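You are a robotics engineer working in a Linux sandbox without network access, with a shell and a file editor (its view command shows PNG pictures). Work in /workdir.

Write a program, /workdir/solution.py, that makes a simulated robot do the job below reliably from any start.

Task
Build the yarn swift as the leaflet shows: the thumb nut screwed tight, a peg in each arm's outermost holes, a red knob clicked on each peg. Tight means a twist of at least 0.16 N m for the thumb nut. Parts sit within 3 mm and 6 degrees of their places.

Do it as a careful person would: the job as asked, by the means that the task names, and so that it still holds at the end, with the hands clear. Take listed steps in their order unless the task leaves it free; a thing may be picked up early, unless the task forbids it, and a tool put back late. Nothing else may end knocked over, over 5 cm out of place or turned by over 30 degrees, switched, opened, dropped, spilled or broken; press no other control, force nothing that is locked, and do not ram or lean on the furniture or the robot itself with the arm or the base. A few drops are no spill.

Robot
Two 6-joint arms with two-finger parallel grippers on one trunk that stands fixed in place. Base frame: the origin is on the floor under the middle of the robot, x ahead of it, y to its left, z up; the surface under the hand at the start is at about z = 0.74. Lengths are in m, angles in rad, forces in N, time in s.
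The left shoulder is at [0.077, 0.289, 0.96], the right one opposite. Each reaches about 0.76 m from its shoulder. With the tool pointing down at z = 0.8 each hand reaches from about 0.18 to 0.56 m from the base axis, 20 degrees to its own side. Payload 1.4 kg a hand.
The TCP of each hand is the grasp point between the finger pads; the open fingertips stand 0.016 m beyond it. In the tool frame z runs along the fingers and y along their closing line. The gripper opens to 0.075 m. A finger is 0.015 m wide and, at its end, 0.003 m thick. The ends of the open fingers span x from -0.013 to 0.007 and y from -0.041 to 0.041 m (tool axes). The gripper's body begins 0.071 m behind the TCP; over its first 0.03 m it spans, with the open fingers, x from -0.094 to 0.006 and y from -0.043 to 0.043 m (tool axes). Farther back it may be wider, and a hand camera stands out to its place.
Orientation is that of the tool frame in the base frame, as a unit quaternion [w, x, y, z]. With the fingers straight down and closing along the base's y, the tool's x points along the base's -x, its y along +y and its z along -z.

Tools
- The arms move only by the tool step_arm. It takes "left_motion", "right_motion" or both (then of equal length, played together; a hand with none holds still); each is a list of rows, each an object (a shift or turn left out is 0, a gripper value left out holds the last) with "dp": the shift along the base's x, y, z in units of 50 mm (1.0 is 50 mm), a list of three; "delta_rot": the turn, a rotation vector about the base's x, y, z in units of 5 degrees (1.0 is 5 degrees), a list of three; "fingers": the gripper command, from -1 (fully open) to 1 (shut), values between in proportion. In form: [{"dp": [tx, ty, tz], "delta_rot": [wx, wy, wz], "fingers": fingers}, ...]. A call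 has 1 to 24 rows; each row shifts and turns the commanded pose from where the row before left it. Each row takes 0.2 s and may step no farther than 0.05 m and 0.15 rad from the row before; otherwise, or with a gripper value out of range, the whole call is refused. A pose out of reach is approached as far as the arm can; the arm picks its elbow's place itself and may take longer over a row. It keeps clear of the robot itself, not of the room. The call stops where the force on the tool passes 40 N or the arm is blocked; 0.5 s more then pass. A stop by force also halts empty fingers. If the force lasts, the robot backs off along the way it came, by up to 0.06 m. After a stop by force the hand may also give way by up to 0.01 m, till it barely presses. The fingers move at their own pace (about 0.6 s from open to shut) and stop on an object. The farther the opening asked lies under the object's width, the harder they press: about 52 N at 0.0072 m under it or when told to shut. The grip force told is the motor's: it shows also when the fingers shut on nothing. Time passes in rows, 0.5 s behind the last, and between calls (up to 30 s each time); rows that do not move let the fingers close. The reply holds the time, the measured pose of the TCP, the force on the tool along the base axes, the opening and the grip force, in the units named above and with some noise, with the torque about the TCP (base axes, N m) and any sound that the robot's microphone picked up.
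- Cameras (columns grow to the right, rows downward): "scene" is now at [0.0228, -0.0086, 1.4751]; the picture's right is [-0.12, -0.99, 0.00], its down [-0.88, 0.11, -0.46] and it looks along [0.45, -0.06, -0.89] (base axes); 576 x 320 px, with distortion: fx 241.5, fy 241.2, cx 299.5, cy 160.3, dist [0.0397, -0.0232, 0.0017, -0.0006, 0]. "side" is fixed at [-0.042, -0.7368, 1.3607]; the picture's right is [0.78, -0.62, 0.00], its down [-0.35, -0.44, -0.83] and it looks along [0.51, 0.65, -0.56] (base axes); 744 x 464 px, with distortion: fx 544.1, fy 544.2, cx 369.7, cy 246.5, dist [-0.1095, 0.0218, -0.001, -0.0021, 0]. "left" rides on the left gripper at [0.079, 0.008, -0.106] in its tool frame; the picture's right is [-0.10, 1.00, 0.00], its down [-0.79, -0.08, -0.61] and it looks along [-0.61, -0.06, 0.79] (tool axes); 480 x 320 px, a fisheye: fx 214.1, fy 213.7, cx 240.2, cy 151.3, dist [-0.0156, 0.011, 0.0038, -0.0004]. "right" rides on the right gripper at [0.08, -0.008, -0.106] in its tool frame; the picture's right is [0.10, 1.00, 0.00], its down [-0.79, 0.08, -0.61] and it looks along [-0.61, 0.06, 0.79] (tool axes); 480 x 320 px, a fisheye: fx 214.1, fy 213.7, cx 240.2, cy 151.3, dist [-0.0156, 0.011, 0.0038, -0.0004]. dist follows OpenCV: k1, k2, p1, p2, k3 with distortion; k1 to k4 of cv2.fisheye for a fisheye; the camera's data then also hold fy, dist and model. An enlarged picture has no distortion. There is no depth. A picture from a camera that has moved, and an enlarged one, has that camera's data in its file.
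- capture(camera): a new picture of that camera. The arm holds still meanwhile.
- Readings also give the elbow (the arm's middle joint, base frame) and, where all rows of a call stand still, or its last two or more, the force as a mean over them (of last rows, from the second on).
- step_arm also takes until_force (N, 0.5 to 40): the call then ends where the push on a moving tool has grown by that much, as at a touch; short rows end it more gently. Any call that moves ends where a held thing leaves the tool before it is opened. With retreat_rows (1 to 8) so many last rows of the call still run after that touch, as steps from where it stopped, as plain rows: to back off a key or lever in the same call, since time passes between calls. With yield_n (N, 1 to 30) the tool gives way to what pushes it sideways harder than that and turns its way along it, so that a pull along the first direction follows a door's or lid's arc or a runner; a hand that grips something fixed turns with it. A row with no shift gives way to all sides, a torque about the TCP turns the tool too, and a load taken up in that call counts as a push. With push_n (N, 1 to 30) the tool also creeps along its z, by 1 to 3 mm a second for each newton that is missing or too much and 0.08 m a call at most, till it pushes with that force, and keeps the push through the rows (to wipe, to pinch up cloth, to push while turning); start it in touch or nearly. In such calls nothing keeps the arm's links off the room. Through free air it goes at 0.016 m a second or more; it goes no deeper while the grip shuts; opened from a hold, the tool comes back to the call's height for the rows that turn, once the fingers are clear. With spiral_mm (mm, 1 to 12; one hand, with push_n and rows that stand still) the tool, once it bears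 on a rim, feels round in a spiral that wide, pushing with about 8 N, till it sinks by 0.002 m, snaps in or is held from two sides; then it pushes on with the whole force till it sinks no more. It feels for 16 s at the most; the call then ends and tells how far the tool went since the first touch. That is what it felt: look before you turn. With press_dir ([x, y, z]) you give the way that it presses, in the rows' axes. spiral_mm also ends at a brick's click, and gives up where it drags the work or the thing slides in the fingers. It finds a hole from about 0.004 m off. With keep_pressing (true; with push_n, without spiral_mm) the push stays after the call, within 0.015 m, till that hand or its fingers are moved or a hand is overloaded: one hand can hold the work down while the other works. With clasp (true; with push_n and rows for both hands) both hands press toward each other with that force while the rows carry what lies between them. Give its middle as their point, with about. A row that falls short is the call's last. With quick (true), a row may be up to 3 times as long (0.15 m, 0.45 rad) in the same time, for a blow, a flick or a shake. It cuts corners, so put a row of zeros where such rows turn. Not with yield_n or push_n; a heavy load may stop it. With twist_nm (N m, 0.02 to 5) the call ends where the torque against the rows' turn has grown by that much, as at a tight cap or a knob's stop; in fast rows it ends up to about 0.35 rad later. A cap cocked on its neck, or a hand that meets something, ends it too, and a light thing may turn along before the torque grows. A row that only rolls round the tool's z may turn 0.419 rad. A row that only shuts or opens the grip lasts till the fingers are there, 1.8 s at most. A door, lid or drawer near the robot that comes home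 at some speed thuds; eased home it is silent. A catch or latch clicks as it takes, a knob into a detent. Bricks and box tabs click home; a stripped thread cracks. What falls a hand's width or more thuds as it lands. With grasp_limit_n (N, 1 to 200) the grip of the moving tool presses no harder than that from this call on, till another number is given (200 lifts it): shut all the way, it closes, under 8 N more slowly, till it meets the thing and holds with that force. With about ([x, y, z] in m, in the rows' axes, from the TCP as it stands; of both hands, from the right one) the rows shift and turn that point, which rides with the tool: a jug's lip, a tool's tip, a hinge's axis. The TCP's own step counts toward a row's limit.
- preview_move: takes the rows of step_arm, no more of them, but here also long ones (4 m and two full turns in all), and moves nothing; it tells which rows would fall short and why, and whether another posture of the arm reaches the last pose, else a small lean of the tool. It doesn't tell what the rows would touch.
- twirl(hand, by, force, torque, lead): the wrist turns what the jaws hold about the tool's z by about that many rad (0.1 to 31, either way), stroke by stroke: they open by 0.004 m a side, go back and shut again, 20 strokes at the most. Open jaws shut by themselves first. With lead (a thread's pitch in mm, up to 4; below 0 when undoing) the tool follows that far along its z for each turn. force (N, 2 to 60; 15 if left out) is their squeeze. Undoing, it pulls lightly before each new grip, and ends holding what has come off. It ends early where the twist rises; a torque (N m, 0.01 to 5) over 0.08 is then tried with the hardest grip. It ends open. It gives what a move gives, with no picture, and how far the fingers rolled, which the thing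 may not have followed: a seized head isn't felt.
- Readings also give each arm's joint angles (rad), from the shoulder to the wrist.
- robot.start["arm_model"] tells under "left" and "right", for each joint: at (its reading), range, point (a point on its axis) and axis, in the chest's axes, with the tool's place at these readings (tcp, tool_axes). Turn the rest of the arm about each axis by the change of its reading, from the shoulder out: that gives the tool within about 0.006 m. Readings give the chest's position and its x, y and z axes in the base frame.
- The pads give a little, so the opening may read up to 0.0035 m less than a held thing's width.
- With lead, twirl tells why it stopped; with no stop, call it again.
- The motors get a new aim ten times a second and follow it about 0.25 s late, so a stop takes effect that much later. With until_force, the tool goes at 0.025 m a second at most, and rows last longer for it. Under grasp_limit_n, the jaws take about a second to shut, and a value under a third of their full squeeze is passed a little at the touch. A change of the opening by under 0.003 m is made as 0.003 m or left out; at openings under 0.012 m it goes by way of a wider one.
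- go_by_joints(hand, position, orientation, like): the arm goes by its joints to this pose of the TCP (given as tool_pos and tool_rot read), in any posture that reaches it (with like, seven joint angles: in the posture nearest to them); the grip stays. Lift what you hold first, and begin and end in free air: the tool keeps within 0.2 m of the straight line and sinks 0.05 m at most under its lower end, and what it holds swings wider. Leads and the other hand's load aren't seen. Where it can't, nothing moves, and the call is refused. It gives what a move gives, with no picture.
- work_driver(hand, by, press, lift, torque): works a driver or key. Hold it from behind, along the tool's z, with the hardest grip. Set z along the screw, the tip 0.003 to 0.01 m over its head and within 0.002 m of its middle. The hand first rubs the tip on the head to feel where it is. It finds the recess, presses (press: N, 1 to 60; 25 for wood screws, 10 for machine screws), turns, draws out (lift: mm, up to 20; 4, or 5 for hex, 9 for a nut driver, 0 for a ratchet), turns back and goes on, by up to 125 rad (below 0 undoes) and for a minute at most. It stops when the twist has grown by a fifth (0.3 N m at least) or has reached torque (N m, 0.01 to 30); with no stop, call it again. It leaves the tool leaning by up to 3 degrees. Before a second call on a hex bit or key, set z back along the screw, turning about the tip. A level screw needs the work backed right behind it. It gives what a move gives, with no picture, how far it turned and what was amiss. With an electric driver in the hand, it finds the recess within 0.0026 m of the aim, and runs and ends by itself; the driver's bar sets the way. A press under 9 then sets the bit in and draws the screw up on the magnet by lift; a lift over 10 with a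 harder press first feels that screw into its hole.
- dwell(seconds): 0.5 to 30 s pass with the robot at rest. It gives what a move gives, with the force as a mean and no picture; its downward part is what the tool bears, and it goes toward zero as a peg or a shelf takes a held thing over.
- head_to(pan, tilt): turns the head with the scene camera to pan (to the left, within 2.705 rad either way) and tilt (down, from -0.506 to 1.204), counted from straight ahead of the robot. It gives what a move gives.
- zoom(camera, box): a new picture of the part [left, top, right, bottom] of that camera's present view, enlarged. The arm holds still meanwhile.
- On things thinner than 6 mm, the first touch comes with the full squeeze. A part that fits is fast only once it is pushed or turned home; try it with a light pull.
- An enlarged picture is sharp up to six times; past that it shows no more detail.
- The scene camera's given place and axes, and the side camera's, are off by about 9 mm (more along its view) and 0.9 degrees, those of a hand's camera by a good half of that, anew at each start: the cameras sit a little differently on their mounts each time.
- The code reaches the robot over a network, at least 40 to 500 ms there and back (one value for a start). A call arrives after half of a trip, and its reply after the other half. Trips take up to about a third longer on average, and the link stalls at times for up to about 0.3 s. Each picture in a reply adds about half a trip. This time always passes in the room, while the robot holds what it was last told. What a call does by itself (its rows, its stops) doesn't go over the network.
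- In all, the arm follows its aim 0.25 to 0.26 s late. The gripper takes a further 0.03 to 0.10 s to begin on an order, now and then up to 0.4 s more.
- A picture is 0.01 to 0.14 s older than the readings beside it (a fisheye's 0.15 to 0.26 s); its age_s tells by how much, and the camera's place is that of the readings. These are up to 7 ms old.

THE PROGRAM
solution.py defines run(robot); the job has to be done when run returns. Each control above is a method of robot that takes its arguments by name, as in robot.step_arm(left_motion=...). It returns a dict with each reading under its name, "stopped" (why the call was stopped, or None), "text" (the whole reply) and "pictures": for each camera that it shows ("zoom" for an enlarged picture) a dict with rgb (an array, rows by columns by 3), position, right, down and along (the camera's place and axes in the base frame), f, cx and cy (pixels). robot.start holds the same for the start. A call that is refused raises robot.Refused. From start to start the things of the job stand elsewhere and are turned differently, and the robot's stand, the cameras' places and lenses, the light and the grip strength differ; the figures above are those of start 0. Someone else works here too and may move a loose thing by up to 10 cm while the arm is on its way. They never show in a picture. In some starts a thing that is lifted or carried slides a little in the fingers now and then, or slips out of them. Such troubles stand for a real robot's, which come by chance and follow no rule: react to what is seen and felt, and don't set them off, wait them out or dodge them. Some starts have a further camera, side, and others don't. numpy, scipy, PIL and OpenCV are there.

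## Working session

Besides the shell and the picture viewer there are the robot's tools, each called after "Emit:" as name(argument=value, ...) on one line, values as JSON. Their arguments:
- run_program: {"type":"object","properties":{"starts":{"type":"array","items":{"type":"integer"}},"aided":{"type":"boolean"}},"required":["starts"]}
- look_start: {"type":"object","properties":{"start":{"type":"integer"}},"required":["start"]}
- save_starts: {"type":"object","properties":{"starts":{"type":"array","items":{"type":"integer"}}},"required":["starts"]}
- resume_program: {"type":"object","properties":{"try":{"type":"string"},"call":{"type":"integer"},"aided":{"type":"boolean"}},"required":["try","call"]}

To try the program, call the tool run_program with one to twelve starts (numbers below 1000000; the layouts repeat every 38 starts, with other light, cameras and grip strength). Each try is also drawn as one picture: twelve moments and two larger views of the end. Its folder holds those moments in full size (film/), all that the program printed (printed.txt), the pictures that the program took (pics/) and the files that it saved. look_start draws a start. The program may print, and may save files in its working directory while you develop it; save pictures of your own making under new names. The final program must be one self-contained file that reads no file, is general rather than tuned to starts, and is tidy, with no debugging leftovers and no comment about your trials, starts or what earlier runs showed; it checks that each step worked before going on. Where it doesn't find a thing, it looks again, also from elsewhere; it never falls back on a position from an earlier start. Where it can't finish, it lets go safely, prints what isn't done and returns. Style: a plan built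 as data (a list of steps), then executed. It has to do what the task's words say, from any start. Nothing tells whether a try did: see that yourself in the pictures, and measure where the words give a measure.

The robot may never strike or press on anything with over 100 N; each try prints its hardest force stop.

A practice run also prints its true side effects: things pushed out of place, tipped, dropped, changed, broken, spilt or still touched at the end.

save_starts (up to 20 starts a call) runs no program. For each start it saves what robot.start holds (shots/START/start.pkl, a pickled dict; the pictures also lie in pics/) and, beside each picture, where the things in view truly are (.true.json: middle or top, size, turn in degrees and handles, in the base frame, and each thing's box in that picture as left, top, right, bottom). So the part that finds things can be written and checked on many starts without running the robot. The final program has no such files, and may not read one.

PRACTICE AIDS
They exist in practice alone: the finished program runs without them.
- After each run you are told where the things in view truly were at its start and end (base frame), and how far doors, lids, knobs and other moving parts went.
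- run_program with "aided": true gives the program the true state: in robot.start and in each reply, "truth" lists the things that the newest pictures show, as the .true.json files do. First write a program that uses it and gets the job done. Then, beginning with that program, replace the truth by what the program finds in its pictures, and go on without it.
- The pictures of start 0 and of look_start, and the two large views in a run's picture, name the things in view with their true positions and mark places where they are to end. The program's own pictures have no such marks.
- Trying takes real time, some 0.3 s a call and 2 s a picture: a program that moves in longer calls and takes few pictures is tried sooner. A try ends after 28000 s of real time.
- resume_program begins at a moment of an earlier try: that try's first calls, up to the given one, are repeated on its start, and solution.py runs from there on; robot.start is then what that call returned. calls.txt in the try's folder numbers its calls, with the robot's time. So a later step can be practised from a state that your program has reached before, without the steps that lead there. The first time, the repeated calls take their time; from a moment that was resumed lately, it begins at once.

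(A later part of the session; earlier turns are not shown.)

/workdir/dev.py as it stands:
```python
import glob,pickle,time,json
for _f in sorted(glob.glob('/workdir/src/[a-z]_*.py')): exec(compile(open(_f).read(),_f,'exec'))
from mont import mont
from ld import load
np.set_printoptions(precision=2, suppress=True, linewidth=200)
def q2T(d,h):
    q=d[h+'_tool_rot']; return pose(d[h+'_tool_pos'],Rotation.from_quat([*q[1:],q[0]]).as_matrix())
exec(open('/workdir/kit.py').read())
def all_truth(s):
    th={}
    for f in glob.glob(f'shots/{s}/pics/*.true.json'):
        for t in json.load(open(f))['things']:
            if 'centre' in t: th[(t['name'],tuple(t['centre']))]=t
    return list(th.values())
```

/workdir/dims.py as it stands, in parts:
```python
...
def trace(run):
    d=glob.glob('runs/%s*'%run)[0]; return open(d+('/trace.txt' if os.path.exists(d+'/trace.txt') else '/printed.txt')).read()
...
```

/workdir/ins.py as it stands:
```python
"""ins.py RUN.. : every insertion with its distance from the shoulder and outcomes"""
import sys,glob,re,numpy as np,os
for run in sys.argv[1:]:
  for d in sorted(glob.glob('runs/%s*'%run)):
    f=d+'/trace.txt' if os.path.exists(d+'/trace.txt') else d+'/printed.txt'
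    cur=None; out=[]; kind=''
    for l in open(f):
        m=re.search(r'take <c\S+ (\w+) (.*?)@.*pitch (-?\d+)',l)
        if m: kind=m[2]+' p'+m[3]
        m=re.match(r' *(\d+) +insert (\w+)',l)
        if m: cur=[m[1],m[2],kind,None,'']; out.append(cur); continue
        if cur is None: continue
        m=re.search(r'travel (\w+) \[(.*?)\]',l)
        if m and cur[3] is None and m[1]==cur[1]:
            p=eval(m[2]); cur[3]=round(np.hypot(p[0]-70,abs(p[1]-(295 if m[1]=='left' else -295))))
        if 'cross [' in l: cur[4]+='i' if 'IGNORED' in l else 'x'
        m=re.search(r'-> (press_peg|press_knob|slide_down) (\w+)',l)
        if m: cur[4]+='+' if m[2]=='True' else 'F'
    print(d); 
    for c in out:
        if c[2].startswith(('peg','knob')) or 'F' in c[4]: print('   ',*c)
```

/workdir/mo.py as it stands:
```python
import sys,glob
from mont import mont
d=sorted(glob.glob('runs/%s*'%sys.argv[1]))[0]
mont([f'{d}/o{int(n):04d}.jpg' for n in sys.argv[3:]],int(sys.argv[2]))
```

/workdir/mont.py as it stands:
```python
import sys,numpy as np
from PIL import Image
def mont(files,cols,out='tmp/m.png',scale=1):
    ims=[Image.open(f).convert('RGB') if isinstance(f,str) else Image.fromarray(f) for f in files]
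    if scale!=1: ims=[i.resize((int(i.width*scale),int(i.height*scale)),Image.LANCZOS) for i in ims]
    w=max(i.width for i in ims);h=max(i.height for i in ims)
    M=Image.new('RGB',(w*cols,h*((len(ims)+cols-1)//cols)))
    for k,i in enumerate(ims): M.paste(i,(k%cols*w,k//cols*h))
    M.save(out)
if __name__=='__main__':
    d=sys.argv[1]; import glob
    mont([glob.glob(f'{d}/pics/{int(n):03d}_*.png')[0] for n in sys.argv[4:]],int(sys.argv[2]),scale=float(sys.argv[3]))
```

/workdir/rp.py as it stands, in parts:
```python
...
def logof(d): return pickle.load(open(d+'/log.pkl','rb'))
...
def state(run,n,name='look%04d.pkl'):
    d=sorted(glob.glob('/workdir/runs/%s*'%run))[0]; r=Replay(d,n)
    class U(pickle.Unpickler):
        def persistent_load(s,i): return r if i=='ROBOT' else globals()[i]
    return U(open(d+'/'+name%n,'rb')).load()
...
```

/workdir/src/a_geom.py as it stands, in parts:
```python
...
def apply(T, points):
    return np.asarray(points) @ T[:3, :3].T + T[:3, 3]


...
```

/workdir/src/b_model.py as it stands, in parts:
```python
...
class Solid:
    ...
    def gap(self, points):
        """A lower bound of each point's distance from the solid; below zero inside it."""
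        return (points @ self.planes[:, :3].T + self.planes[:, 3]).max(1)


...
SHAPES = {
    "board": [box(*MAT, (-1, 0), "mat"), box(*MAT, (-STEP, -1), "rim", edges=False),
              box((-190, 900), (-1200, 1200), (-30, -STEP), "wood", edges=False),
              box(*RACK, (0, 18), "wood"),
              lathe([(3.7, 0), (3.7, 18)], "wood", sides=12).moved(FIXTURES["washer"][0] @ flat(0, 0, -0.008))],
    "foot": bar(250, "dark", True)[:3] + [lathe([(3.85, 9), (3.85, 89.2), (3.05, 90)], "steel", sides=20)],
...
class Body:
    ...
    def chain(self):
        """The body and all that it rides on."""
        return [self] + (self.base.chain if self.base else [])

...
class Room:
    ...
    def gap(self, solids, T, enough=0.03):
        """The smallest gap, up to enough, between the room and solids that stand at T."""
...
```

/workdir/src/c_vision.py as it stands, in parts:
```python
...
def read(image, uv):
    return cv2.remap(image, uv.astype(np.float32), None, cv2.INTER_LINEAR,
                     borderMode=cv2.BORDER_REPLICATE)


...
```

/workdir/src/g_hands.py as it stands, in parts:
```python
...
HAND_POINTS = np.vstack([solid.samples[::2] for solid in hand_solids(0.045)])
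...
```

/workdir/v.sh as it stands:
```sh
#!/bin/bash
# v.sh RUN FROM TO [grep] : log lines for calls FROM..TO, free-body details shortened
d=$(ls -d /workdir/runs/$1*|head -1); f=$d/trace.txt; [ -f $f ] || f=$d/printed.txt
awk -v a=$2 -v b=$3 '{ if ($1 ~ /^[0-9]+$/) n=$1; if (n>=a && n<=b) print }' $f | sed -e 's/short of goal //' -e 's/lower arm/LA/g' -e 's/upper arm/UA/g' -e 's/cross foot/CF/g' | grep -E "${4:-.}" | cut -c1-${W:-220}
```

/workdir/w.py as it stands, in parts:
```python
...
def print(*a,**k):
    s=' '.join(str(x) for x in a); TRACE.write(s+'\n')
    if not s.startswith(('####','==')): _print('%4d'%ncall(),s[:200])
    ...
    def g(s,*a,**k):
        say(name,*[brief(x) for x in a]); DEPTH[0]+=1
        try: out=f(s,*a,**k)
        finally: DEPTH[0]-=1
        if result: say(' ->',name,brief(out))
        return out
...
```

```bash
cd /workdir && python3 ins.py 036_start39 036_start51 036_start56 036_start44; W=200 ./v.sh 036_start44 0 30; W=200 ./v.sh 036_start44 185 260 | head -90
```

```text
runs/036_start39
    392 right peg p12 380 xx+
    424 right peg p20 434 xxx+
    458 right peg p28 536 xxx+
    500 right peg p12 428 xx+
    533 right knob p12 388 iii+
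    569 right knob p-4 221 iii+
    610 right knob p-4 227 ii+
    668 right knob p-4 225 ii+
runs/036_start51
    349 right peg p12 360 xxx+
    383 right peg p28 520 xxx+
    416 right peg p36 554 xx+
    465 right peg p28 530 xx+
    498 right knob p12 359 xxx+
    531 right knob p28 518 iii+
    610 right knob p28 499 iiii+
    665 right knob p28 504 xx+
runs/036_start56
    338 right peg p12 431 xx+
    369 right peg p12 449 xx+
    402 right peg p4 252 xx+
    436 right peg p36 564 xxxxx+
    498 right knob p4 254 ix+
    530 right knob p12 453 ixxix+
    604 right knob p12 449 xxx+
    689 right knob p12 450 iiiiiFi
    759 right knob p12 448 xx+
runs/036_start44
    224 left nut p4 424 iiFiiFiiFiiiF
    291 left nut p4 425 iiiFiiiFiiFiiiiF
   1 survey
   2  travel left [260, 370, 1010] off [4.8 -1.7 0.3 -0.6 -0.3 0.3]
   3  travel right [260, -370, 1010] off [-2.1 2.6 0.5 0.6 0.9 0]
   6  find 0.35 | LA@[578, 221, 749] t0 0.68 E[3,-14,0]y-0t0/0 | UA@[578, -205, 749] t0 0.73 E[3,-10,0]y0t0/0 | CF@[509, 279, 749] t0 0.80 E[4,-16,0]y-0t0/0 | foot@[439, 10, 749] t0 0.87  
   6  find 0.55 | LA@[583, 225, 749] t0 0.80 E[8,-10,0]y-0t0/0 | UA@[581, -205, 749] t0 0.82 E[6,-10,0]y-0t0/0 | CF@[513, 285, 749] t0 0.89 E[8,-10,0]y-0t0/0 | foot@[441, 11, 749] t0 0.93  | washer@[4
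   6  view_from left -0.100 0.220 70
   7   travel left [343, 231, 929] off [-3.5 4.0 4.9 0.8 -0.3 -0.1]
   9   calibrate left [-0.6  2.8  2. ] mm [-0.1   0.    0.22] deg off [6.7 -3.8 2.0 0.3 1.8 1.6]
   9  view_from right -0.100 0.220 70
  10   travel left [260, 370, 1010] off [1.8 1.3 -2.0 -0.2 -0.4 0]
  11   travel right [341, -209, 929] off [2.6 -0.9 4.9 0 -1.1 0]
  13   calibrate right [-1.9 -0.7  5.3] mm [ 0.14 -0.13  0.07] deg off [3.5 -6.3 1.1 0.1 -3.2 -1.1]
#### done: find the parts 13 calls
== checkpoint real 50s call 13
  13 take <c10.6 left foot@[441, 11, 749] pitch 8 along 37 roll 0 tilt 0>
  14  travel right [260, -370, 1010] off [2.9 -1.4 -1.8 0 -0.3 0.3]
  15  travel left [461, -10, 818] off [3.8 2.8 -0.4 0.3 -0.1 0.5]
  15  inspect left foot@[441, 11, 749]
  17   look [-0.1 0 -0.8 0 0.2 0] board 0.99 | foot [0.4 0.8 0 0 0 0] 0.89/464 E[7,-9,0]y-0t0/0
  20  trim 2 x [-0.4 -1.5 -3.2 -0.1 -0.1 -0.3] -> [-0.7 -0.9 0.7 0.1 0.2 -0.2] left 0.4
  21  grip 0.000 ->0.0295
  21  forget foot@[442, 11, 749]
  22  -> take True
  22 set_down left 
  23  travel left [422, 4, 798] off [-1.5 -0.8 0.7 0.2 0 -0.5]
  25  look [-0.9 1.8 -1.8 0.4 -0.1 0.2] board 1.00 | foot [0.3 0 -1.4 0.1 0.2 -0.2] 0.93/431 E[6,-9,-3]y0t0/0
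  26  soft  [-0.9 0.5 -0.5 0.2 0.2 0] F [0.5 -0.2 1.3] tz 0.09 open 0.0295
  26  let_go left 0.050
  27   grip 0.042 ->0.0425
  28  inspect left foot@[414, 38, 749]
  30   look [-0.3 -0.6 0.4 0 0 -0.1] board 0.99 | foot [-0.1 1.5 0 0 0 -0.1] 0.94/449 E[6,-9,0]y-0t0/0
#### done: set the foot within reach 17 calls
== checkpoint real 82s call 30
  30 take <c3.6 left CF@[513, 285, 749] pitch 8 along 27 roll 0 tilt 0>
 186   trim 3 x [3.2 3.8 -9.0 0.8 -1.8 0] -> [-0.4 0 0.3 0.9 -1.0 0.2] left 0.8
 188   look [-0.3 0 -0.5 -0.1 0 0.1] board 0.85 | UA [0.1 0 -0.2 0 -0.1 0] 0.93/179 E[8,-5,-1]y-1t0/2 | foot [-0.6 -0.1 0 0 0 0] 1.00/75 E[7,-7,0]y-1t0/0 | LA [-0.5 0.1 0 -0.2 0 0] 0.94/337 E[7,-6,0]y
 188   trim 0 x [-0.4 0.5 0.9 0.9 -0.8 0.2] -> [-0.4 0.5 0.9 0.9 -0.8 0.2] left 1.0
 189  soft  [-0.4 -0.9 -3.6 -0.4 0.3 -0.1] F [-0.8 -2.4 0.3] tz 0.03 open 0.0298
 189  slide_down right  
 190   soft  [-0.4 0.1 7.8 0.3 -0.4 0.1] F [6.5 6.5 -1.2] tz -0.05 open 0.0298
 191   look [0.5 -0.3 -0.1 -0.3 0.1 -0.2] board 0.62 | UA [-0.1 -0.1 0.3 0 -0.4 -0.1] 0.86/101 E[8,-7,1]y-1t0/2 | foot [0.5 0.4 0 0 0 -0.1] 0.82/77 E[8,-6,0]y-1t0/0 | LA [0.5 0.4 -0.2 -0.7 0.1 0] 0.74
 194   trim 3 x [-0.1 0.6 7.1 -0.1 0.4 0.4] -> [-0.5 -0.3 -0.4 -0.5 0.8 0.3] left 0.4
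 195   soft  [-0.1 1.1 -6.8 -0.4 0.4 0.2] F [0.1 0.3 1.7] tz -0.08 open 0.0298
 196   push 5 [1.5 0.8 -3.2 0.2 0.2 -0.3] F [-5.3 -6.0 1.5] tz -0.05 open 0.0298
 197   soft  [-0.5 -0.4 -1.3 -0.2 0 0.1] F [2.2 1.3 -0.8] tz 0.01 open 0.0298
 197   -> slide_down True
 197  let_go right 0.035
 198   grip 0.043 ->0.0428
 201  look [-0.4 0.8 -0.3 0.2 0 0.1] board 0.87 | foot [0.3 -1.0 0 0 0 0.1] 0.86/122 E[7,-7,0]y-1t0/0 | LA [-0.4 -1.5 0.2 0.7 -0.1 -0.1] 0.99/379 E[7,-7,0]y-1t0/0 | UA [-1.4 0.5 0.2 -0.2 -0.6 0.4] 0.9
#### done: lap the other arm over it 30 calls
== checkpoint real 376s call 201
 201 relocate nut@[280, 299, 754]
 201  forget nut@[280, 299, 754]
put the thumb nut on the bolt: no hand can take the nut
 201 recover
 202  soft  [0.1 0.1 -0.2 -0.1 -0.1 0] F [2.7 3.2 0.4] tz 0.03 open 0.0428
 203  soft  [-0.9 -1.2 -3.1 0 0.1 0] F [1.2 -0.5 -2.3] tz 0.04 open 0.0428
== checkpoint real 380s call 203
 204 travel right [260, -370, 1010] off [4.2 -2.5 -3.1 0.2 -0.1 0.9]
#### done: find the parts 4 calls
== checkpoint real 385s call 207
 207 survey nut
 210  find 0.55 MISSING
 210  view_from left -0.100 0.220 70
 211   travel left [343, 231, 929] off [-1.2 2.7 6.1 0.2 -0.4 -0.3]
 213   look [-0.7 1.6 2.7 -0.5 -0.5 0.1] board 0.89 | foot [0.6 -0.1 0 0 0 -0.3] 0.99/67 E[6,-9,0]y-1t0/0 | LA [0.4 0 0.2 0.1 0 0.3] 0.96/108 E[7,-9,0]y-0t1/0 | UA [0.1 -0.4 0.2 0 -0.2 0.2] 0.95/58 E[
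 213  find 0.55 | nut@[266, 316, 740] t0 0.57 E[3,8,-4]t0/90 
 213 take <c3.5 left nut@[266, 316, 740] pitch 4 along 0 roll 0 tilt 0>
 214  travel left [263, 311, 811] off [1.3 0.8 -0.2 0 0 0.2]
 214  inspect left nut@[266, 316, 740]
 216   look [-0.5 -2.8 -3.7 -0.7 -0.3 -0.2] board 0.96 | nut [-11 -10 -0 0 -0 0] 0.36/113 E[6,-8,-5]t0/90
 216  -> take False
 216 take <c3.5 left nut@[269, 300, 740] pitch 4 along 0 roll 0 tilt 0>
 217  travel left [265, 304, 811] off [-3.7 -0.8 -1.9 0.1 0.3 -0.3]
 217  inspect left nut@[269, 300, 740]
 219   look [0.8 1.2 -0.4 0.7 0.1 0.1] board 0.99 | nut [1.6 -0.6 0 0 0 0] 0.39/109 E[6,-9,-5]t0/90
 221  trim 1 x [3.1 -0.9 -2.0 -0.3 -0.4 0] -> [-1.4 0.3 0.7 0.1 0.5 0] left 0.7
 222  grip 0.000 ->0.0281
 223  look [1.0 0.1 1.1 -0.4 0 -0.1] board 0.99 | nut [0.9 0.6 0 0 0 0] 0.49/39 E[7,-10,-5]t0/90
 223  forget nut@[270, 298, 740]
 224  -> take True
 224 insert left foot@[410, 41, 749] 
 225  travel left [410, 41, 881] off [1.1 3.5 -3.4 0.4 0.2 0.5]
 225  watcher left 
 226   travel right [430, -390, 1010] off [-4.4 -0.7 -1.3 0.4 1.1 -0.4]
 227   look [0.3 -2.1 4.3 0.5 -0.7 -0.1] board 0.78
 227  line_up left foot@[410, 41, 749]  0.005 right 0
 229   look [0.7 -1.1 0.5 0.3 0.5 -0.1] board 0.94 | nut [0.7 -0.4 -0.3 -0.1 -0.8 -0.1] 0.45/98 E[8,-11,-4]t1/90 | foot [-0.6 1.4 0 0 0 0.3] 0.94/155 E[8,-9,0]y-1t0/0 | LA [0.4 1.2 0.1 -0.5 0.2 -0.4] 
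 230   cross [-2.1 0.2 3.1 0 -0.2 0] 0.45/11 E[7,-9,-1]t1/90 base 0.58/19 E[8,-9,0]y-1t0/0 IGNORED
 232   trim 2 x [3 5 -18 0 -0 1] -> [-0.3 0 0.7 -0.8 -1.9 -1.4] left 0.9
 233   look [-0.7 -0.7 0.2 0 0.1 -0.1] board 1.00 | nut [-0.2 0 0.3 0 -0.1 0] 0.36/67 E[9,-10,-3]t1/89 | foot [-0.1 0.4 0 0 0 0.2] 0.97/77 E[8,-8,0]y-1t0/0 | LA [0.1 0.6 -0.1 0 0.1 0.2] 1.00/64 E[9,-9
 234   cross [-2.1 0.1 2.9 0 -2.5 0] 0.41/17 E[6,-9,0]t1/89 base 0.57/30 E[8,-8,0]y-1t0/0 IGNORED
 236   trim 2 x [1.0 0.8 0.2 -0.7 -1.8 -1.0] -> [0.1 0.1 -0.1 -0.9 -1.7 -1.4] left 0.8
 237  soft  [-2.1 1.5 -7.7 0.7 1.1 0] F [-6.1 4.0 2.6] tz -0.01 open 0.0281
 238  push 4 [-2.2 1.6 -7.4 0.7 1.1 0] F [-3.8 3.0 6.1] tz -0.02 open 0.0281
 238  slide_down left  
 238   -> slide_down False
the nut did not go in; once more
 239  soft  [-1.5 0.6 8.3 -0.4 -0.6 0.1] F [4.6 -3.2 -1.5] tz 0.09 open 0.0281
 239  line_up left foot@[412, 42, 749]  0.005 right -0.002
 241   look [0.2 0.5 -1.5 0.1 0 0.2] board 0.91 | nut [-0.1 0 -0.1 0 0.2 -0.1] 0.42/101 E[8,-10,-3]t1/90 | foot [0 -0.2 0 0 0 -0.2] 0.95/132 E[8,-8,0]y-1t0/0 | LA [-0.2 -0.3 0.2 0 0 -0.2] 0.99/158 E[9
 242   cross [-1.6 0.2 2.5 0 -0.6 0] 0.30/10 E[6,-9,-1]t0/90 base 0.54/28 E[8,-8,0]y-1t0/0 IGNORED
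 247   trim 5 x [0.7 -1.9 1.8 -1.1 -1.4 -0.3] -> [0.2 -0.8 1.5 -0.8 -1.4 -3.1] left 0.9
 248   look [-0.8 -0.7 0.2 0 0 -0.2] board 1.00 | nut [-0.1 0 0.1 0 0.2 0] 0.35/63 E[8,-10,-3]t1/90 | foot [0.1 0.1 0 0 0 0.1] 0.96/80 E[8,-8,0]y-1t0/0 | LA [0.2 0.2 -0.2 0.1 0 0.1] 1.00/63 E[9,-9,0]y
 249   cross [-2.1 0.2 3.1 0 -0.9 0] 0.36/14 E[6,-9,0]t0/90 base 0.68/28 E[8,-8,0]y-1t0/0 IGNORED
 251   trim 2 x [1.2 -0.2 1.2 -0.9 -1.6 -2.8] -> [0.6 -0.6 1.3 -0.9 -1.4 -2.2] left 0.7
 252  soft  [-1.9 0.9 -6.8 0.6 0.8 0.1] F [-2.6 0.9 4.0] tz -0.06 open 0.0281
 253  push 4 [-1.5 0.9 -5.9 0.6 0.8 0] F [-3.9 2.9 7.7] tz -0.08 open 0.0281
 253  slide_down left  
 253   -> slide_down False
the nut did not go in; once more
 254  soft  [2.5 -2.1 4.7 -0.4 -0.6 -0.3] F [1.0 -0.1 -3.0] tz 0.05 open 0.0281
 254  line_up left foot@[412, 42, 749]  0.005 right 0.002
 256   look [0.7 0.8 -0.1 0 -0.2 0.3] board 0.92 | nut [0.1 0.1 -0.1 0.1 -0.3 0] 0.41/101 E[7,-10,-3]t0/90 | foot [-0.1 -0.5 0 0 0 0] 0.98/133 E[7,-9,0]y-1t0/0 | LA [-0.5 -0.6 0.2 0.1 0 0] 0.99/158 E[
 257   cross [-1.4 0.1 2.0 0 -2.3 0] 0.57/14 E[6,-9,-1]t2/90 base 0.53/30 E[7,-9,0]y-1t0/0 IGNORED
```

```bash
cd /workdir && cat rp.py && python3 mo.py 036_start44 2 213 216 219 223 && python3 - <<'E'
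from rp import *
import numpy as np
b,_=state('036_start44',201,'state') if False else (None,None)
E
ls runs/036_start44 | grep state
```

```text
exec(open('dev.py').read())
import sys
@functools.lru_cache(1)
def logof(d): return pickle.load(open(d+'/log.pkl','rb'))
class Replay(Rec):
    def __init__(s,d,n):
        s.start,log=logof(d); s.log=[]
        base=0
        import re
        m=re.findall(r"RESUME=\('[^']*', ?(\d+)\)",open(d+'/solution.py').read()); s.base=int(m[-1]) if m else 0
        k=n-s.base; s.q=[]
        while k>0 and log[k-1][0] in('capture','zoom'):
            s.q.insert(0,log[k-1]); k-=1
        s.truth=[t for _,_,r in s.q for t in r.get('truth',[])]
    def __getattr__(s,n):
        if n not in('capture','zoom'): raise AttributeError(n)
        def f(**k):
            while s.q[0][0]!=n: s.q.pop(0)
            r=copy.deepcopy(s.q.pop(0)[2])
            for p in r['pictures'].values():
                if p['rgb'].ndim<3: p['rgb']=cv2.imdecode(p['rgb'],1)
            return r
        return f
def state(run,n,name='look%04d.pkl'):
    d=sorted(glob.glob('/workdir/runs/%s*'%run))[0]; r=Replay(d,n)
    class U(pickle.Unpickler):
        def persistent_load(s,i): return r if i=='ROBOT' else globals()[i]
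    return U(open(d+'/'+name%n,'rb')).load()
def sv(sight,bodies,scale=1):
    ims=[overlay(sight,bodies,k,scale,step=4) for k in range(len(sight.views))]
    H=max(i.shape[0] for i in ims); Image.fromarray(np.hstack([np.pad(i,((0,H-i.shape[0]),(0,0),(0,0))) for i in ims])).save('tmp/m.png')
state_112.pkl
state_13.pkl
state_138.pkl
state_171.pkl
state_201.pkl
state_203.pkl
state_207.pkl
state_286.pkl
state_291.pkl
state_30.pkl
state_65.pkl
```

View /workdir/tmp/m.png

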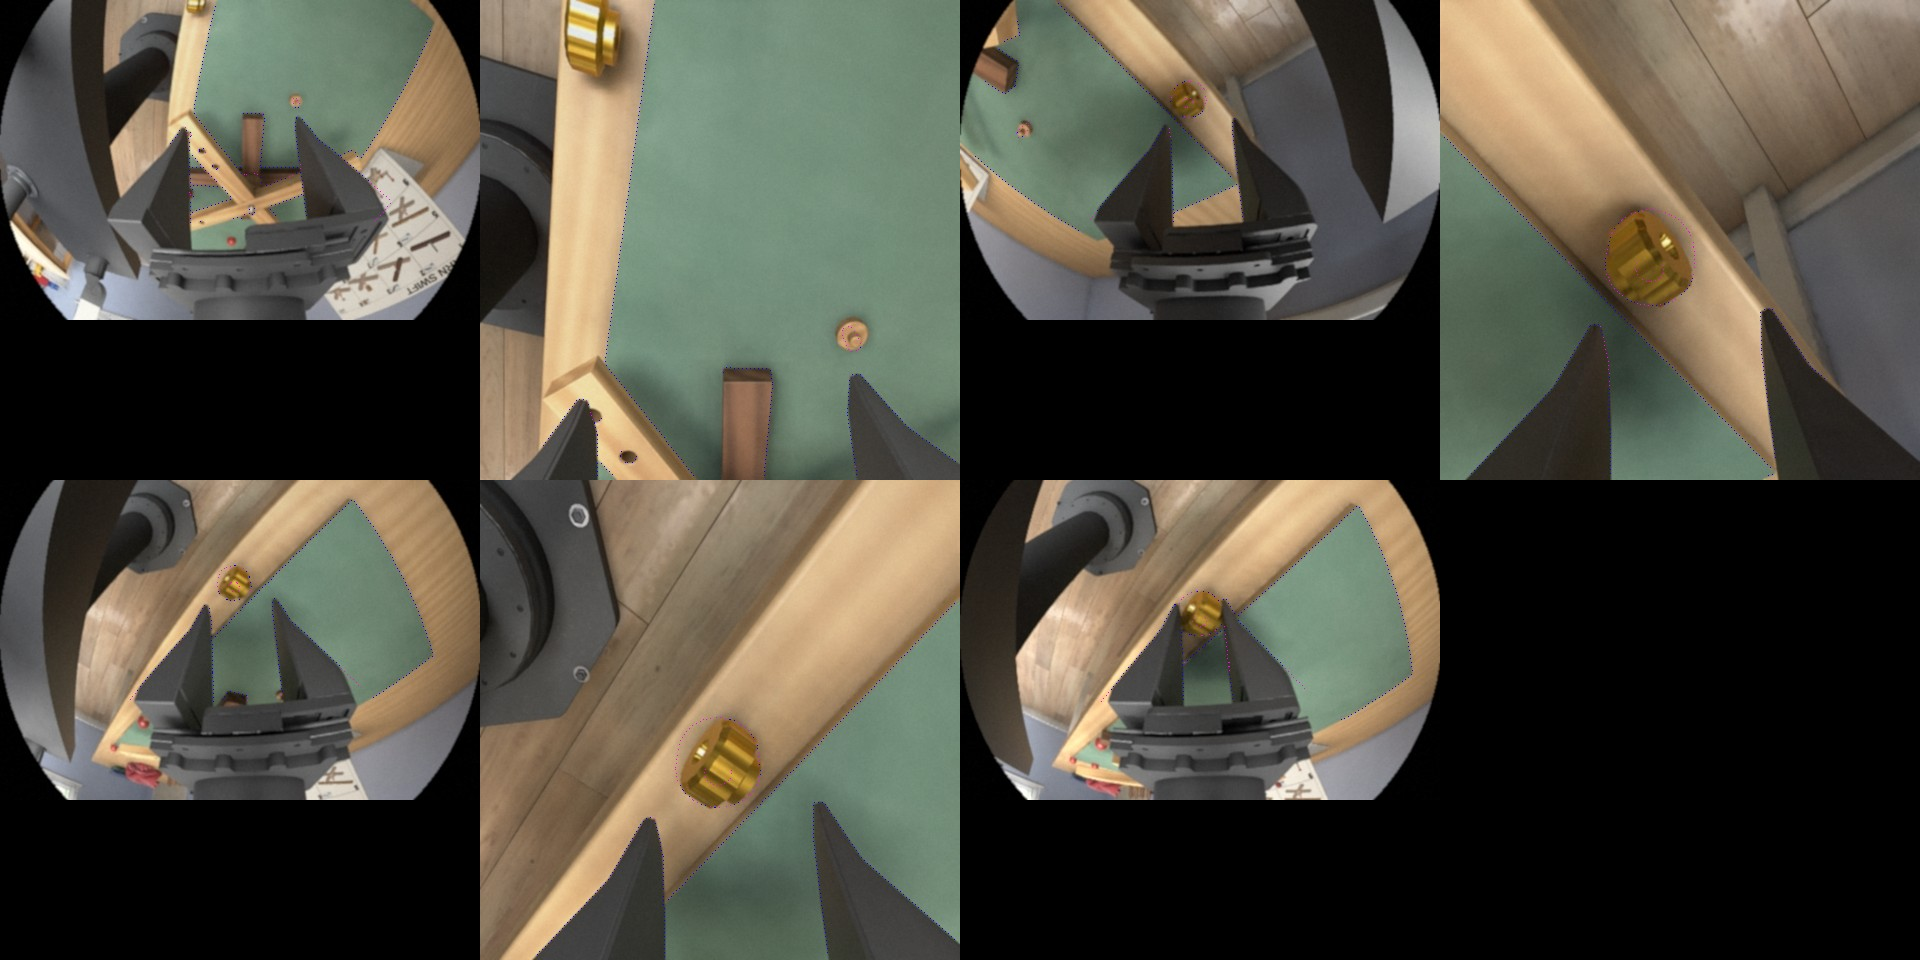

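```bash
cd /workdir && cat > sup.py <<'E'
import sys,re,glob,collections,numpy as np
S=collections.defaultdict(list)
for run in sys.argv[1:]:
  for d in sorted(glob.glob('runs/%s*'%run)):
    mode=None
    try: L=open(d+'/trace.txt').read().split('\n')
    except: continue
    for l in L:
        w=l.split()
        if len(w)<2: continue
        if w[1] in('inspect','line_up','let_go','screw','grip','push_arms','watcher','travel'): mode=w[1] if w[1]!='grip' or mode!='let_go' else mode
        if w[1]=='look':
            for k,(name,s,n) in enumerate(re.findall(r'\| ([a-z ]+) \[[^\]]*\] ([\d.]+)/(\d+)',l)):
                if mode=='let_go' and name in('foot','lower arm','upper arm'): continue
                if k==0 or mode=='let_go': S[mode,name].append((float(s),int(n),d[5:],w[0]))
for k in sorted(S):
    a=sorted(S[k]); print(k,len(a),'support pct',np.percentile([x[0] for x in a],[0,5,25,50]).round(2),'seen',int(np.median([x[1] for x in a])),[('%s:%s'%(x[2][1:3]+'_'+x[2][9:],x[3]),x[0],x[1]) for x in a[:2]])
E
python3 sup.py 036_start39 036_start5 034_start46 034_start51 034_start18 | cut -c1-190; W=230 ./v.sh 036_start56 689 760 | grep -v soft | cut -c1-150 | head -70
```

```text
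('grip', 'foot') 60 support pct [0.25 0.61 0.86 0.92] seen 63 [('36_39:348', 0.25, 8), ('36_39:377', 0.51, 45)]
('grip', 'knob') 16 support pct [0.77 0.91 1.   1.  ] seen 26 [('36_39:532', 0.77, 26), ('36_56:497', 0.96, 26)]
('grip', 'nut') 3 support pct [0.   0.1  0.49 0.98] seen 41 [('36_39:237', 0.0, 0), ('36_51:200', 0.98, 42)]
('grip', 'peg') 12 support pct [0.91 0.92 0.95 0.98] seen 33 [('36_39:457', 0.91, 47), ('36_56:435', 0.93, 41)]
('grip', 'spacer') 4 support pct [0.64 0.64 0.65 0.71] seen 60 [('36_39:68', 0.64, 11), ('36_51:85', 0.65, 60)]
('grip', 'washer') 3 support pct [0.81 0.81 0.82 0.84] seen 38 [('36_39:143', 0.81, 36), ('36_51:117', 0.84, 38)]
('inspect', 'cross foot') 7 support pct [0.   0.27 0.93 0.95] seen 357 [('36_56:17', 0.0, 357), ('36_51:49', 0.91, 292)]
('inspect', 'foot') 6 support pct [0.91 0.92 0.94 0.95] seen 435 [('36_39:28', 0.91, 441), ('36_39:16', 0.93, 433)]
('inspect', 'knob') 44 support pct [0.   0.14 0.99 1.  ] seen 79 [('34_18:616', 0.0, 80), ('34_18:628', 0.0, 82)]
('inspect', 'lower arm') 6 support pct [0.93 0.94 0.98 0.98] seen 372 [('34_51:140', 0.93, 367), ('36_51:137', 0.98, 344)]
('inspect', 'nut') 6 support pct [0.8  0.8  0.83 0.86] seen 114 [('36_51:196', 0.8, 116), ('36_39:233', 0.82, 83)]
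('inspect', 'peg') 31 support pct [0.   0.   0.92 0.94] seen 130 [('34_51:739', 0.0, 92), ('34_51:751', 0.0, 114)]
('inspect', 'spacer') 10 support pct [0.88 0.88 0.89 0.91] seen 175 [('36_39:63', 0.88, 69), ('34_46:71', 0.88, 170)]
('inspect', 'upper arm') 6 support pct [0.94 0.95 0.99 1.  ] seen 384 [('34_51:176', 0.94, 284), ('34_18:126', 0.99, 385)]
('inspect', 'washer') 6 support pct [0.92 0.92 0.95 0.98] seen 102 [('34_51:108', 0.92, 104), ('36_39:139', 0.94, 102)]
('let_go', 'nut') 6 support pct [0.61 0.62 0.67 0.7 ] seen 119 [('34_46:212', 0.61, 119), ('34_51:240', 0.67, 120)]
('let_go', 'peg') 48 support pct [0.5  0.9  0.96 0.99] seen 113 [('34_18:609', 0.5, 62), ('36_39:637', 0.9, 39)]
('line_up', 'cross foot') 18 support pct [0.75 0.78 0.83 0.88] seen 241 [('34_51:70', 0.75, 241), ('34_51:56', 0.79, 300)]
('line_up', 'knob') 75 support pct [0.   0.52 0.7  0.8 ] seen 50 [('36_56:765', 0.0, 0), ('36_56:771', 0.0, 0)]
('line_up', 'lower arm') 17 support pct [0.87 0.88 0.89 0.93] seen 294 [('34_18:108', 0.87, 310), ('34_18:113', 0.88, 305)]
('line_up', 'nut') 17 support pct [0.64 0.66 0.67 0.72] seen 66 [('34_46:202', 0.64, 67), ('34_18:173', 0.66, 64)]
('line_up', 'peg') 66 support pct [0.21 0.57 0.71 0.88] seen 63 [('34_18:599', 0.21, 86), ('34_18:595', 0.23, 121)]
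('line_up', 'spacer') 19 support pct [0.57 0.57 0.64 0.77] seen 95 [('34_46:89', 0.57, 93), ('34_46:91', 0.57, 95)]
('line_up', 'upper arm') 20 support pct [0.79 0.84 0.86 0.9 ] seen 206 [('34_46:175', 0.79, 108), ('34_18:146', 0.84, 136)]
('line_up', 'washer') 17 support pct [0.48 0.51 0.76 0.84] seen 68 [('34_18:87', 0.48, 60), ('34_18:89', 0.52, 60)]
('travel', 'foot') 87 support pct [0.  0.  0.6 0.9] seen 44 [('34_46:603', 0.0, 0), ('34_51:362', 0.0, 0)]
('travel', 'knob') 9 support pct [0.74 0.74 0.77 0.91] seen 76 [('34_51:727', 0.74, 74), ('36_56:654', 0.75, 67)]
('travel', 'peg') 1 support pct [0.85 0.85 0.85 0.85] seen 91 [('34_18:566', 0.85, 91)]
('travel', 'spacer') 2 support pct [0.3  0.33 0.44 0.59] seen 209 [('36_39:72', 0.3, 188), ('34_46:66', 0.88, 230)]
 689  -> take True
 689 insert right peg@[282, 103, 809] 
 690  travel right [281, 102, 939] off [-2.8 -3.5 -4.5 -0.6 -0.2 -0.8]
 690  watcher right 
 691   travel left [360, 370, 1010] off [-0.2 -3.7 2.2 -0.5 -0.2 -0.6]
 692   look [-3.1 3.3 3.7 0.4 -0.3 0.3] board 0.91
 692  line_up right peg@[282, 103, 809]  0.007 left 0
 694   look [-0.4 3.6 -5.0 -0.5 0 0.4] board 0.95 | knob [-0.2 0.2 0.7 0 0.3 0] 0.96/67 E[2,2,-1]t0/0 | foot [-0.3 0.7 0 0 0 -0.9] 1.00/39 E[1,0,0]y-1
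 695   cross [-1.7 -0.2 1.8 0 -0.2 0] 1.00/2 E[1,0,1]t0/0 base 1.00/68 E[2,1,0]t0/0 IGNORED
 701   trim 6 x [-2 -7 -14 1 -1 -1] -> [-3.9 -1.6 0.9 2.2 -2.8 6.3] left 6.5
 702   look [0.1 0 0.5 0 0.1 0] board 0.89 | knob [0 0 0.1 0 -0.3 0] 0.95/43 E[2,2,-1]t3/2 | foot [0.2 -0.4 0 0 0 0] 0.00/0 E[1,1,0]y-1t0/0 | LA [-0.1
 703   cross [-1.5 -0.1 1.6 0 -0.5 0] 1.00/4 E[1,0,1]t2/2 base 1.00/67 E[2,1,1]t0/0 IGNORED
 709   trim 6 x [-3.7 -1.9 0.7 2.3 -2.8 6.3] -> [-2.7 -4.4 -2.6 2.8 -2.9 5.7] left 6.9
 710   look [-0.1 0.2 -0.9 -0.1 0.2 0.2] board 0.90 | knob [0 0 0 0 -0.1 0] 0.88/40 E[2,1,0]t3/3 | foot [-0.4 0 0 0 0 0.1] 0.88/8 E[1,1,0]y-1t0/0 | LA
 711   cross [-1.6 -0.2 1.7 0 0 0] 1.00/6 E[1,0,2]t3/3 base 1.00/66 E[2,0,1]t0/0 IGNORED
 717   trim 6 x [-2.4 -5.0 -1.1 2.7 -2.9 5.6] -> [-1.3 0.7 1.2 4.0 -3.2 3.2] left 2.3
 718   look [2.2 -0.9 0.3 -0.1 -0.2 -0.5] board 0.90 | knob [0.1 0 0 0 -0.3 0] 0.97/40 E[2,2,-1]t4/4 | foot [0.7 -0.1 0 0 0 0] 0.00/0 E[1,1,0]y-1t0/0 
 719   cross [-1.7 -0.2 1.9 0 -0.2 0] 1.00/2 E[1,1,1]t4/4 base 1.00/68 E[2,1,1]t0/0 IGNORED
 725   trim 6 x [-4.0 2.2 0.6 3.9 -3.0 3.6] -> [-2.5 -3.4 -3.8 3.1 -2.7 5.1] left 5.1
 726   look [-1.7 1.1 0.8 0.3 0.1 0.3] board 0.91 | knob [0 0 0.1 0 0.2 0] 0.95/39 E[3,2,0]t3/3 | foot [-0.5 -0.2 0 0 0 0.1] 1.00/8 E[2,1,0]y-0t0/0 | 
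 727   cross [-1.5 -0.2 1.6 0 0 0] 1.00/6 E[2,0,1]t3/3 base 1.00/65 E[2,1,1]t0/0 IGNORED
 733   trim 6 x [-0.3 -4.9 -4.3 3.0 -2.8 4.8] -> [-2.8 -2.9 1.3 4.8 -2.1 -3.8] left 5.0
 735  push 4 [-3.9 -4.9 -4.1 -0.9 0.5 -0.2] F [-3.9 -8.3 -1.1] tz 0.02 open 0.0226
 735  press_knob right  
 737   press [1.0 -1.3 -7.8] went [5.5 -5.6 -2.0 -1.0 0.2 -0.1] F [-5.6 -6.1 5.4]
 738   press [1 -2 -12] went [5.4 -3.7 -1.9 -0.8 0.3 -0.1] F [-4.5 -4.6 9.9]
 739   press [2 -3 -15] went [3.0 -1.6 -0.9 -0.4 0.1 0] F [-6 -0 14]
 740   press [2 -3 -18] went [3.4 0.4 -6.9 -0.8 0.4 -0.4] F [-6 -1 14]
 741   press [3 -4 -21] went [4 -37 -58 -11 4 -1] F [-6.2 -8.6 -0.2]
 742   -> press_knob False
the knob did not go in; once more
 743  line_up right peg@[282, 103, 811]  0.007 left -0.002
 745   look [21 2 2 2 -0 -10] board 0.06 | knob [-5 -0 4 0 37 -0] 0.90/61 E[22,7,2]t36/39 | foot [-4.3 4.4 0 0 0 -7.1] 0.06/17 E[1,-5,0]y-8t0/0 | LA [
 746   cross [0 0 0 0 0 0] 0.00/0 E[22,6,2]t36/39 base 0.04/69 E[19,13,2]t2/0 IGNORED
click knob 4 onto a peg: the knob has turned in the fingers, or its place has
 746 recover
== checkpoint real 1670s call 748
 749 travel left [260, 370, 1010] off [-0.2 2.0 1.9 0.6 0.1 0.6]
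 750 travel right [260, -370, 1010] off [0.7 1.6 0.2 1.5 0.6 0.2]
#### done: find the parts 5 calls
== checkpoint real 1682s call 753
 753 turn_arms -0.211 0.140
 753  push_arms -0.211
 754   travel left [278, 18, 865] off [3.4 2.7 -0.9 0.6 -0.8 0]
 755   look [2.3 -4.0 -3.8 -0.4 0.3 -0.4] board 0.93 | foot [0 -0.6 0 0 0 0.4] 1.00/5 E[2,-1,0]y0t0/0 | LA [-0.2 -0.5 0.1 -0.2 0.1 -0.1] 0.97/93 E[2,0
 759   look [0.7 0.3 0.4 -0.1 0 0.2] board 0.94 | foot [0.9 -0.2 0 0 0 0] 0.50/4 E[2,0,0]y0t0/0 | LA [1.0 -0.2 0 0.2 0.3 -0.4] 0.83/112 E[1,0,0]y0t0/0
 759   -> push_arms True
 759 insert right peg@[285, 104, 809] 
 760  travel left [260, 370, 1010] off [4.9 -0.4 -2.5 -0.8 0.5 0.3]
```

```bash
cd /workdir && python3 - <<'E'
from rp import *
np.set_printoptions(precision=3,suppress=True,linewidth=160)
st,log=logof(sorted(glob.glob('/workdir/runs/036_start56*'))[0])
for n in list(range(695,712))+[760,761,762,763,764,765,766,767,768]:
    name,k,r=log[n-1]
    if name=='step_arm': print(n,np.array(r['right_joint angles']),np.array(r['right_tool_pos']),np.array(r['right_elbow']),np.array(r['right_force']),r['stopped'],[x for x in r if 'hand' in x])
b,(arm,*_)=state('036_start56',702)
print(arm.q,arm.aim,arm.chain.low,arm.chain.high,arm.lag,sep='\n'); print(arm.T, arm.reading)
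P=apply(arm.reading,HAND_POINTS); g=SHAPES['platform'][0].gap(P); print(g.min(),HAND_POINTS[g.argmin()],P[g.argmin()])
print(arm.chain.points, arm.chain.tool)
E
```

```text
696 [1.047 0.791 0.    0.864 1.281 1.562 0.117] [0.286 0.104 0.941] [ 0.164 -0.12   1.146] [0.8 1.1 1.8] None []
697 [1.044 0.791 0.    0.899 1.258 1.562 0.148] [0.285 0.103 0.931] [ 0.164 -0.12   1.146] [-3.6 -2.4  0.8] None []
698 [1.045 0.791 0.    0.913 1.26  1.562 0.15 ] [0.283 0.1   0.929] [ 0.164 -0.12   1.146] [-0.6  0.  -0.1] None []
699 [1.042 0.791 0.    0.913 1.26  1.562 0.176] [0.283 0.1   0.928] [ 0.165 -0.121  1.146] [-0.3  1.2  1.7] None []
700 [1.038 0.792 0.    0.897 1.281 1.562 0.206] [0.282 0.099 0.932] [ 0.165 -0.121  1.145] [-4.9 -5.9 -3.4] None []
701 [1.033 0.815 0.    0.881 1.281 1.562 0.234] [0.285 0.101 0.926] [ 0.168 -0.118  1.141] [-4.5 -6.2 -1.3] None []
704 [1.038 0.819 0.    0.84  1.304 1.562 0.101] [0.289 0.101 0.935] [ 0.168 -0.117  1.14 ] [-5.3 -8.2 -2.4] None []
705 [1.047 0.848 0.    0.812 1.321 1.562 0.101] [0.286 0.104 0.928] [ 0.169 -0.111  1.134] [-4.6 -8.6 -3. ] None []
706 [1.042 0.848 0.    0.812 1.326 1.562 0.147] [0.286 0.102 0.929] [ 0.17  -0.112  1.135] [ 0.3  0.4 -0.4] None []
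707 [1.04  0.846 0.    0.813 1.326 1.562 0.213] [0.284 0.104 0.929] [ 0.17  -0.112  1.135] [4.4 7.3 2.9] None []
708 [1.04  0.846 0.    0.813 1.326 1.562 0.22 ] [0.284 0.104 0.929] [ 0.17  -0.112  1.135] [2.4 5.2 1.3] None []
709 [1.04  0.846 0.    0.813 1.326 1.562 0.227] [0.284 0.104 0.929] [ 0.17  -0.112  1.135] [3.1 5.9 0.8] None []
760 [-0.333 -0.152  0.     1.868  1.403  1.604 -0.133] [ 0.239 -0.374  1.004] [ 0.041 -0.293  1.221] [2.8 0.7 1.9] None []
761 [ 0.904  0.307  0.     1.803  0.48   0.923 -0.754] [0.267 0.086 0.929] [ 0.122 -0.221  1.212] [-3.2 -4.1 -1. ] None []
762 [ 0.904  0.309  0.     1.801  0.478  0.923 -0.754] [0.267 0.087 0.929] [ 0.122 -0.221  1.212] [-3.8 -3.8 -1.2] None []
767 [ 0.857  0.365  0.     1.799  0.361  0.881 -0.696] [0.292 0.096 0.92 ] [ 0.135 -0.214  1.207] [-1.5 -2.1  0.4] None []
768 [ 0.873  0.365  0.     1.798  0.367  0.881 -0.696] [0.285 0.099 0.921] [ 0.133 -0.213  1.207] [-1.7 -2.2 -1.8] None []
[1.034 0.815 0.88  1.283 1.562 0.234]
[1.021 0.799 0.928 1.259 1.571 0.247]
[-2.583 -0.2    0.341 -1.536  0.035 -2.059]
[3.019 2.059 3.054 1.536 3.107 2.059]
[[-0.027 -0.032  0.01  -0.022 -0.001 -0.028]
 [-0.012 -0.004  0.021 -0.007  0.016  0.004]]
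[[-0.669 -0.736  0.103  0.285]
 [-0.725  0.677  0.124  0.104]
 [-0.162  0.008 -0.987  0.923]
 [ 0.     0.     0.     1.   ]] [[-0.69  -0.72   0.075  0.285]
 [-0.707  0.692  0.144  0.101]
 [-0.156  0.046 -0.987  0.926]
 [ 0.     0.     0.     1.   ]]
0.0942976271322904 [ 0.007  0.039 -0.033] [0.25  0.118 0.959]
[[ 0.06  -0.3    0.919]
 [ 0.077 -0.31   0.96 ]
 [ 0.103 -0.325  1.222]
 [ 0.321 -0.451  1.204]
 [ 0.355 -0.47   1.13 ]
 [ 0.32  -0.451  1.095]] [[-1.     0.013 -0.01   0.275]
 [ 0.013  1.    -0.001 -0.45 ]
 [ 0.01  -0.002 -1.     0.965]
 [ 0.     0.     0.     1.   ]]
```

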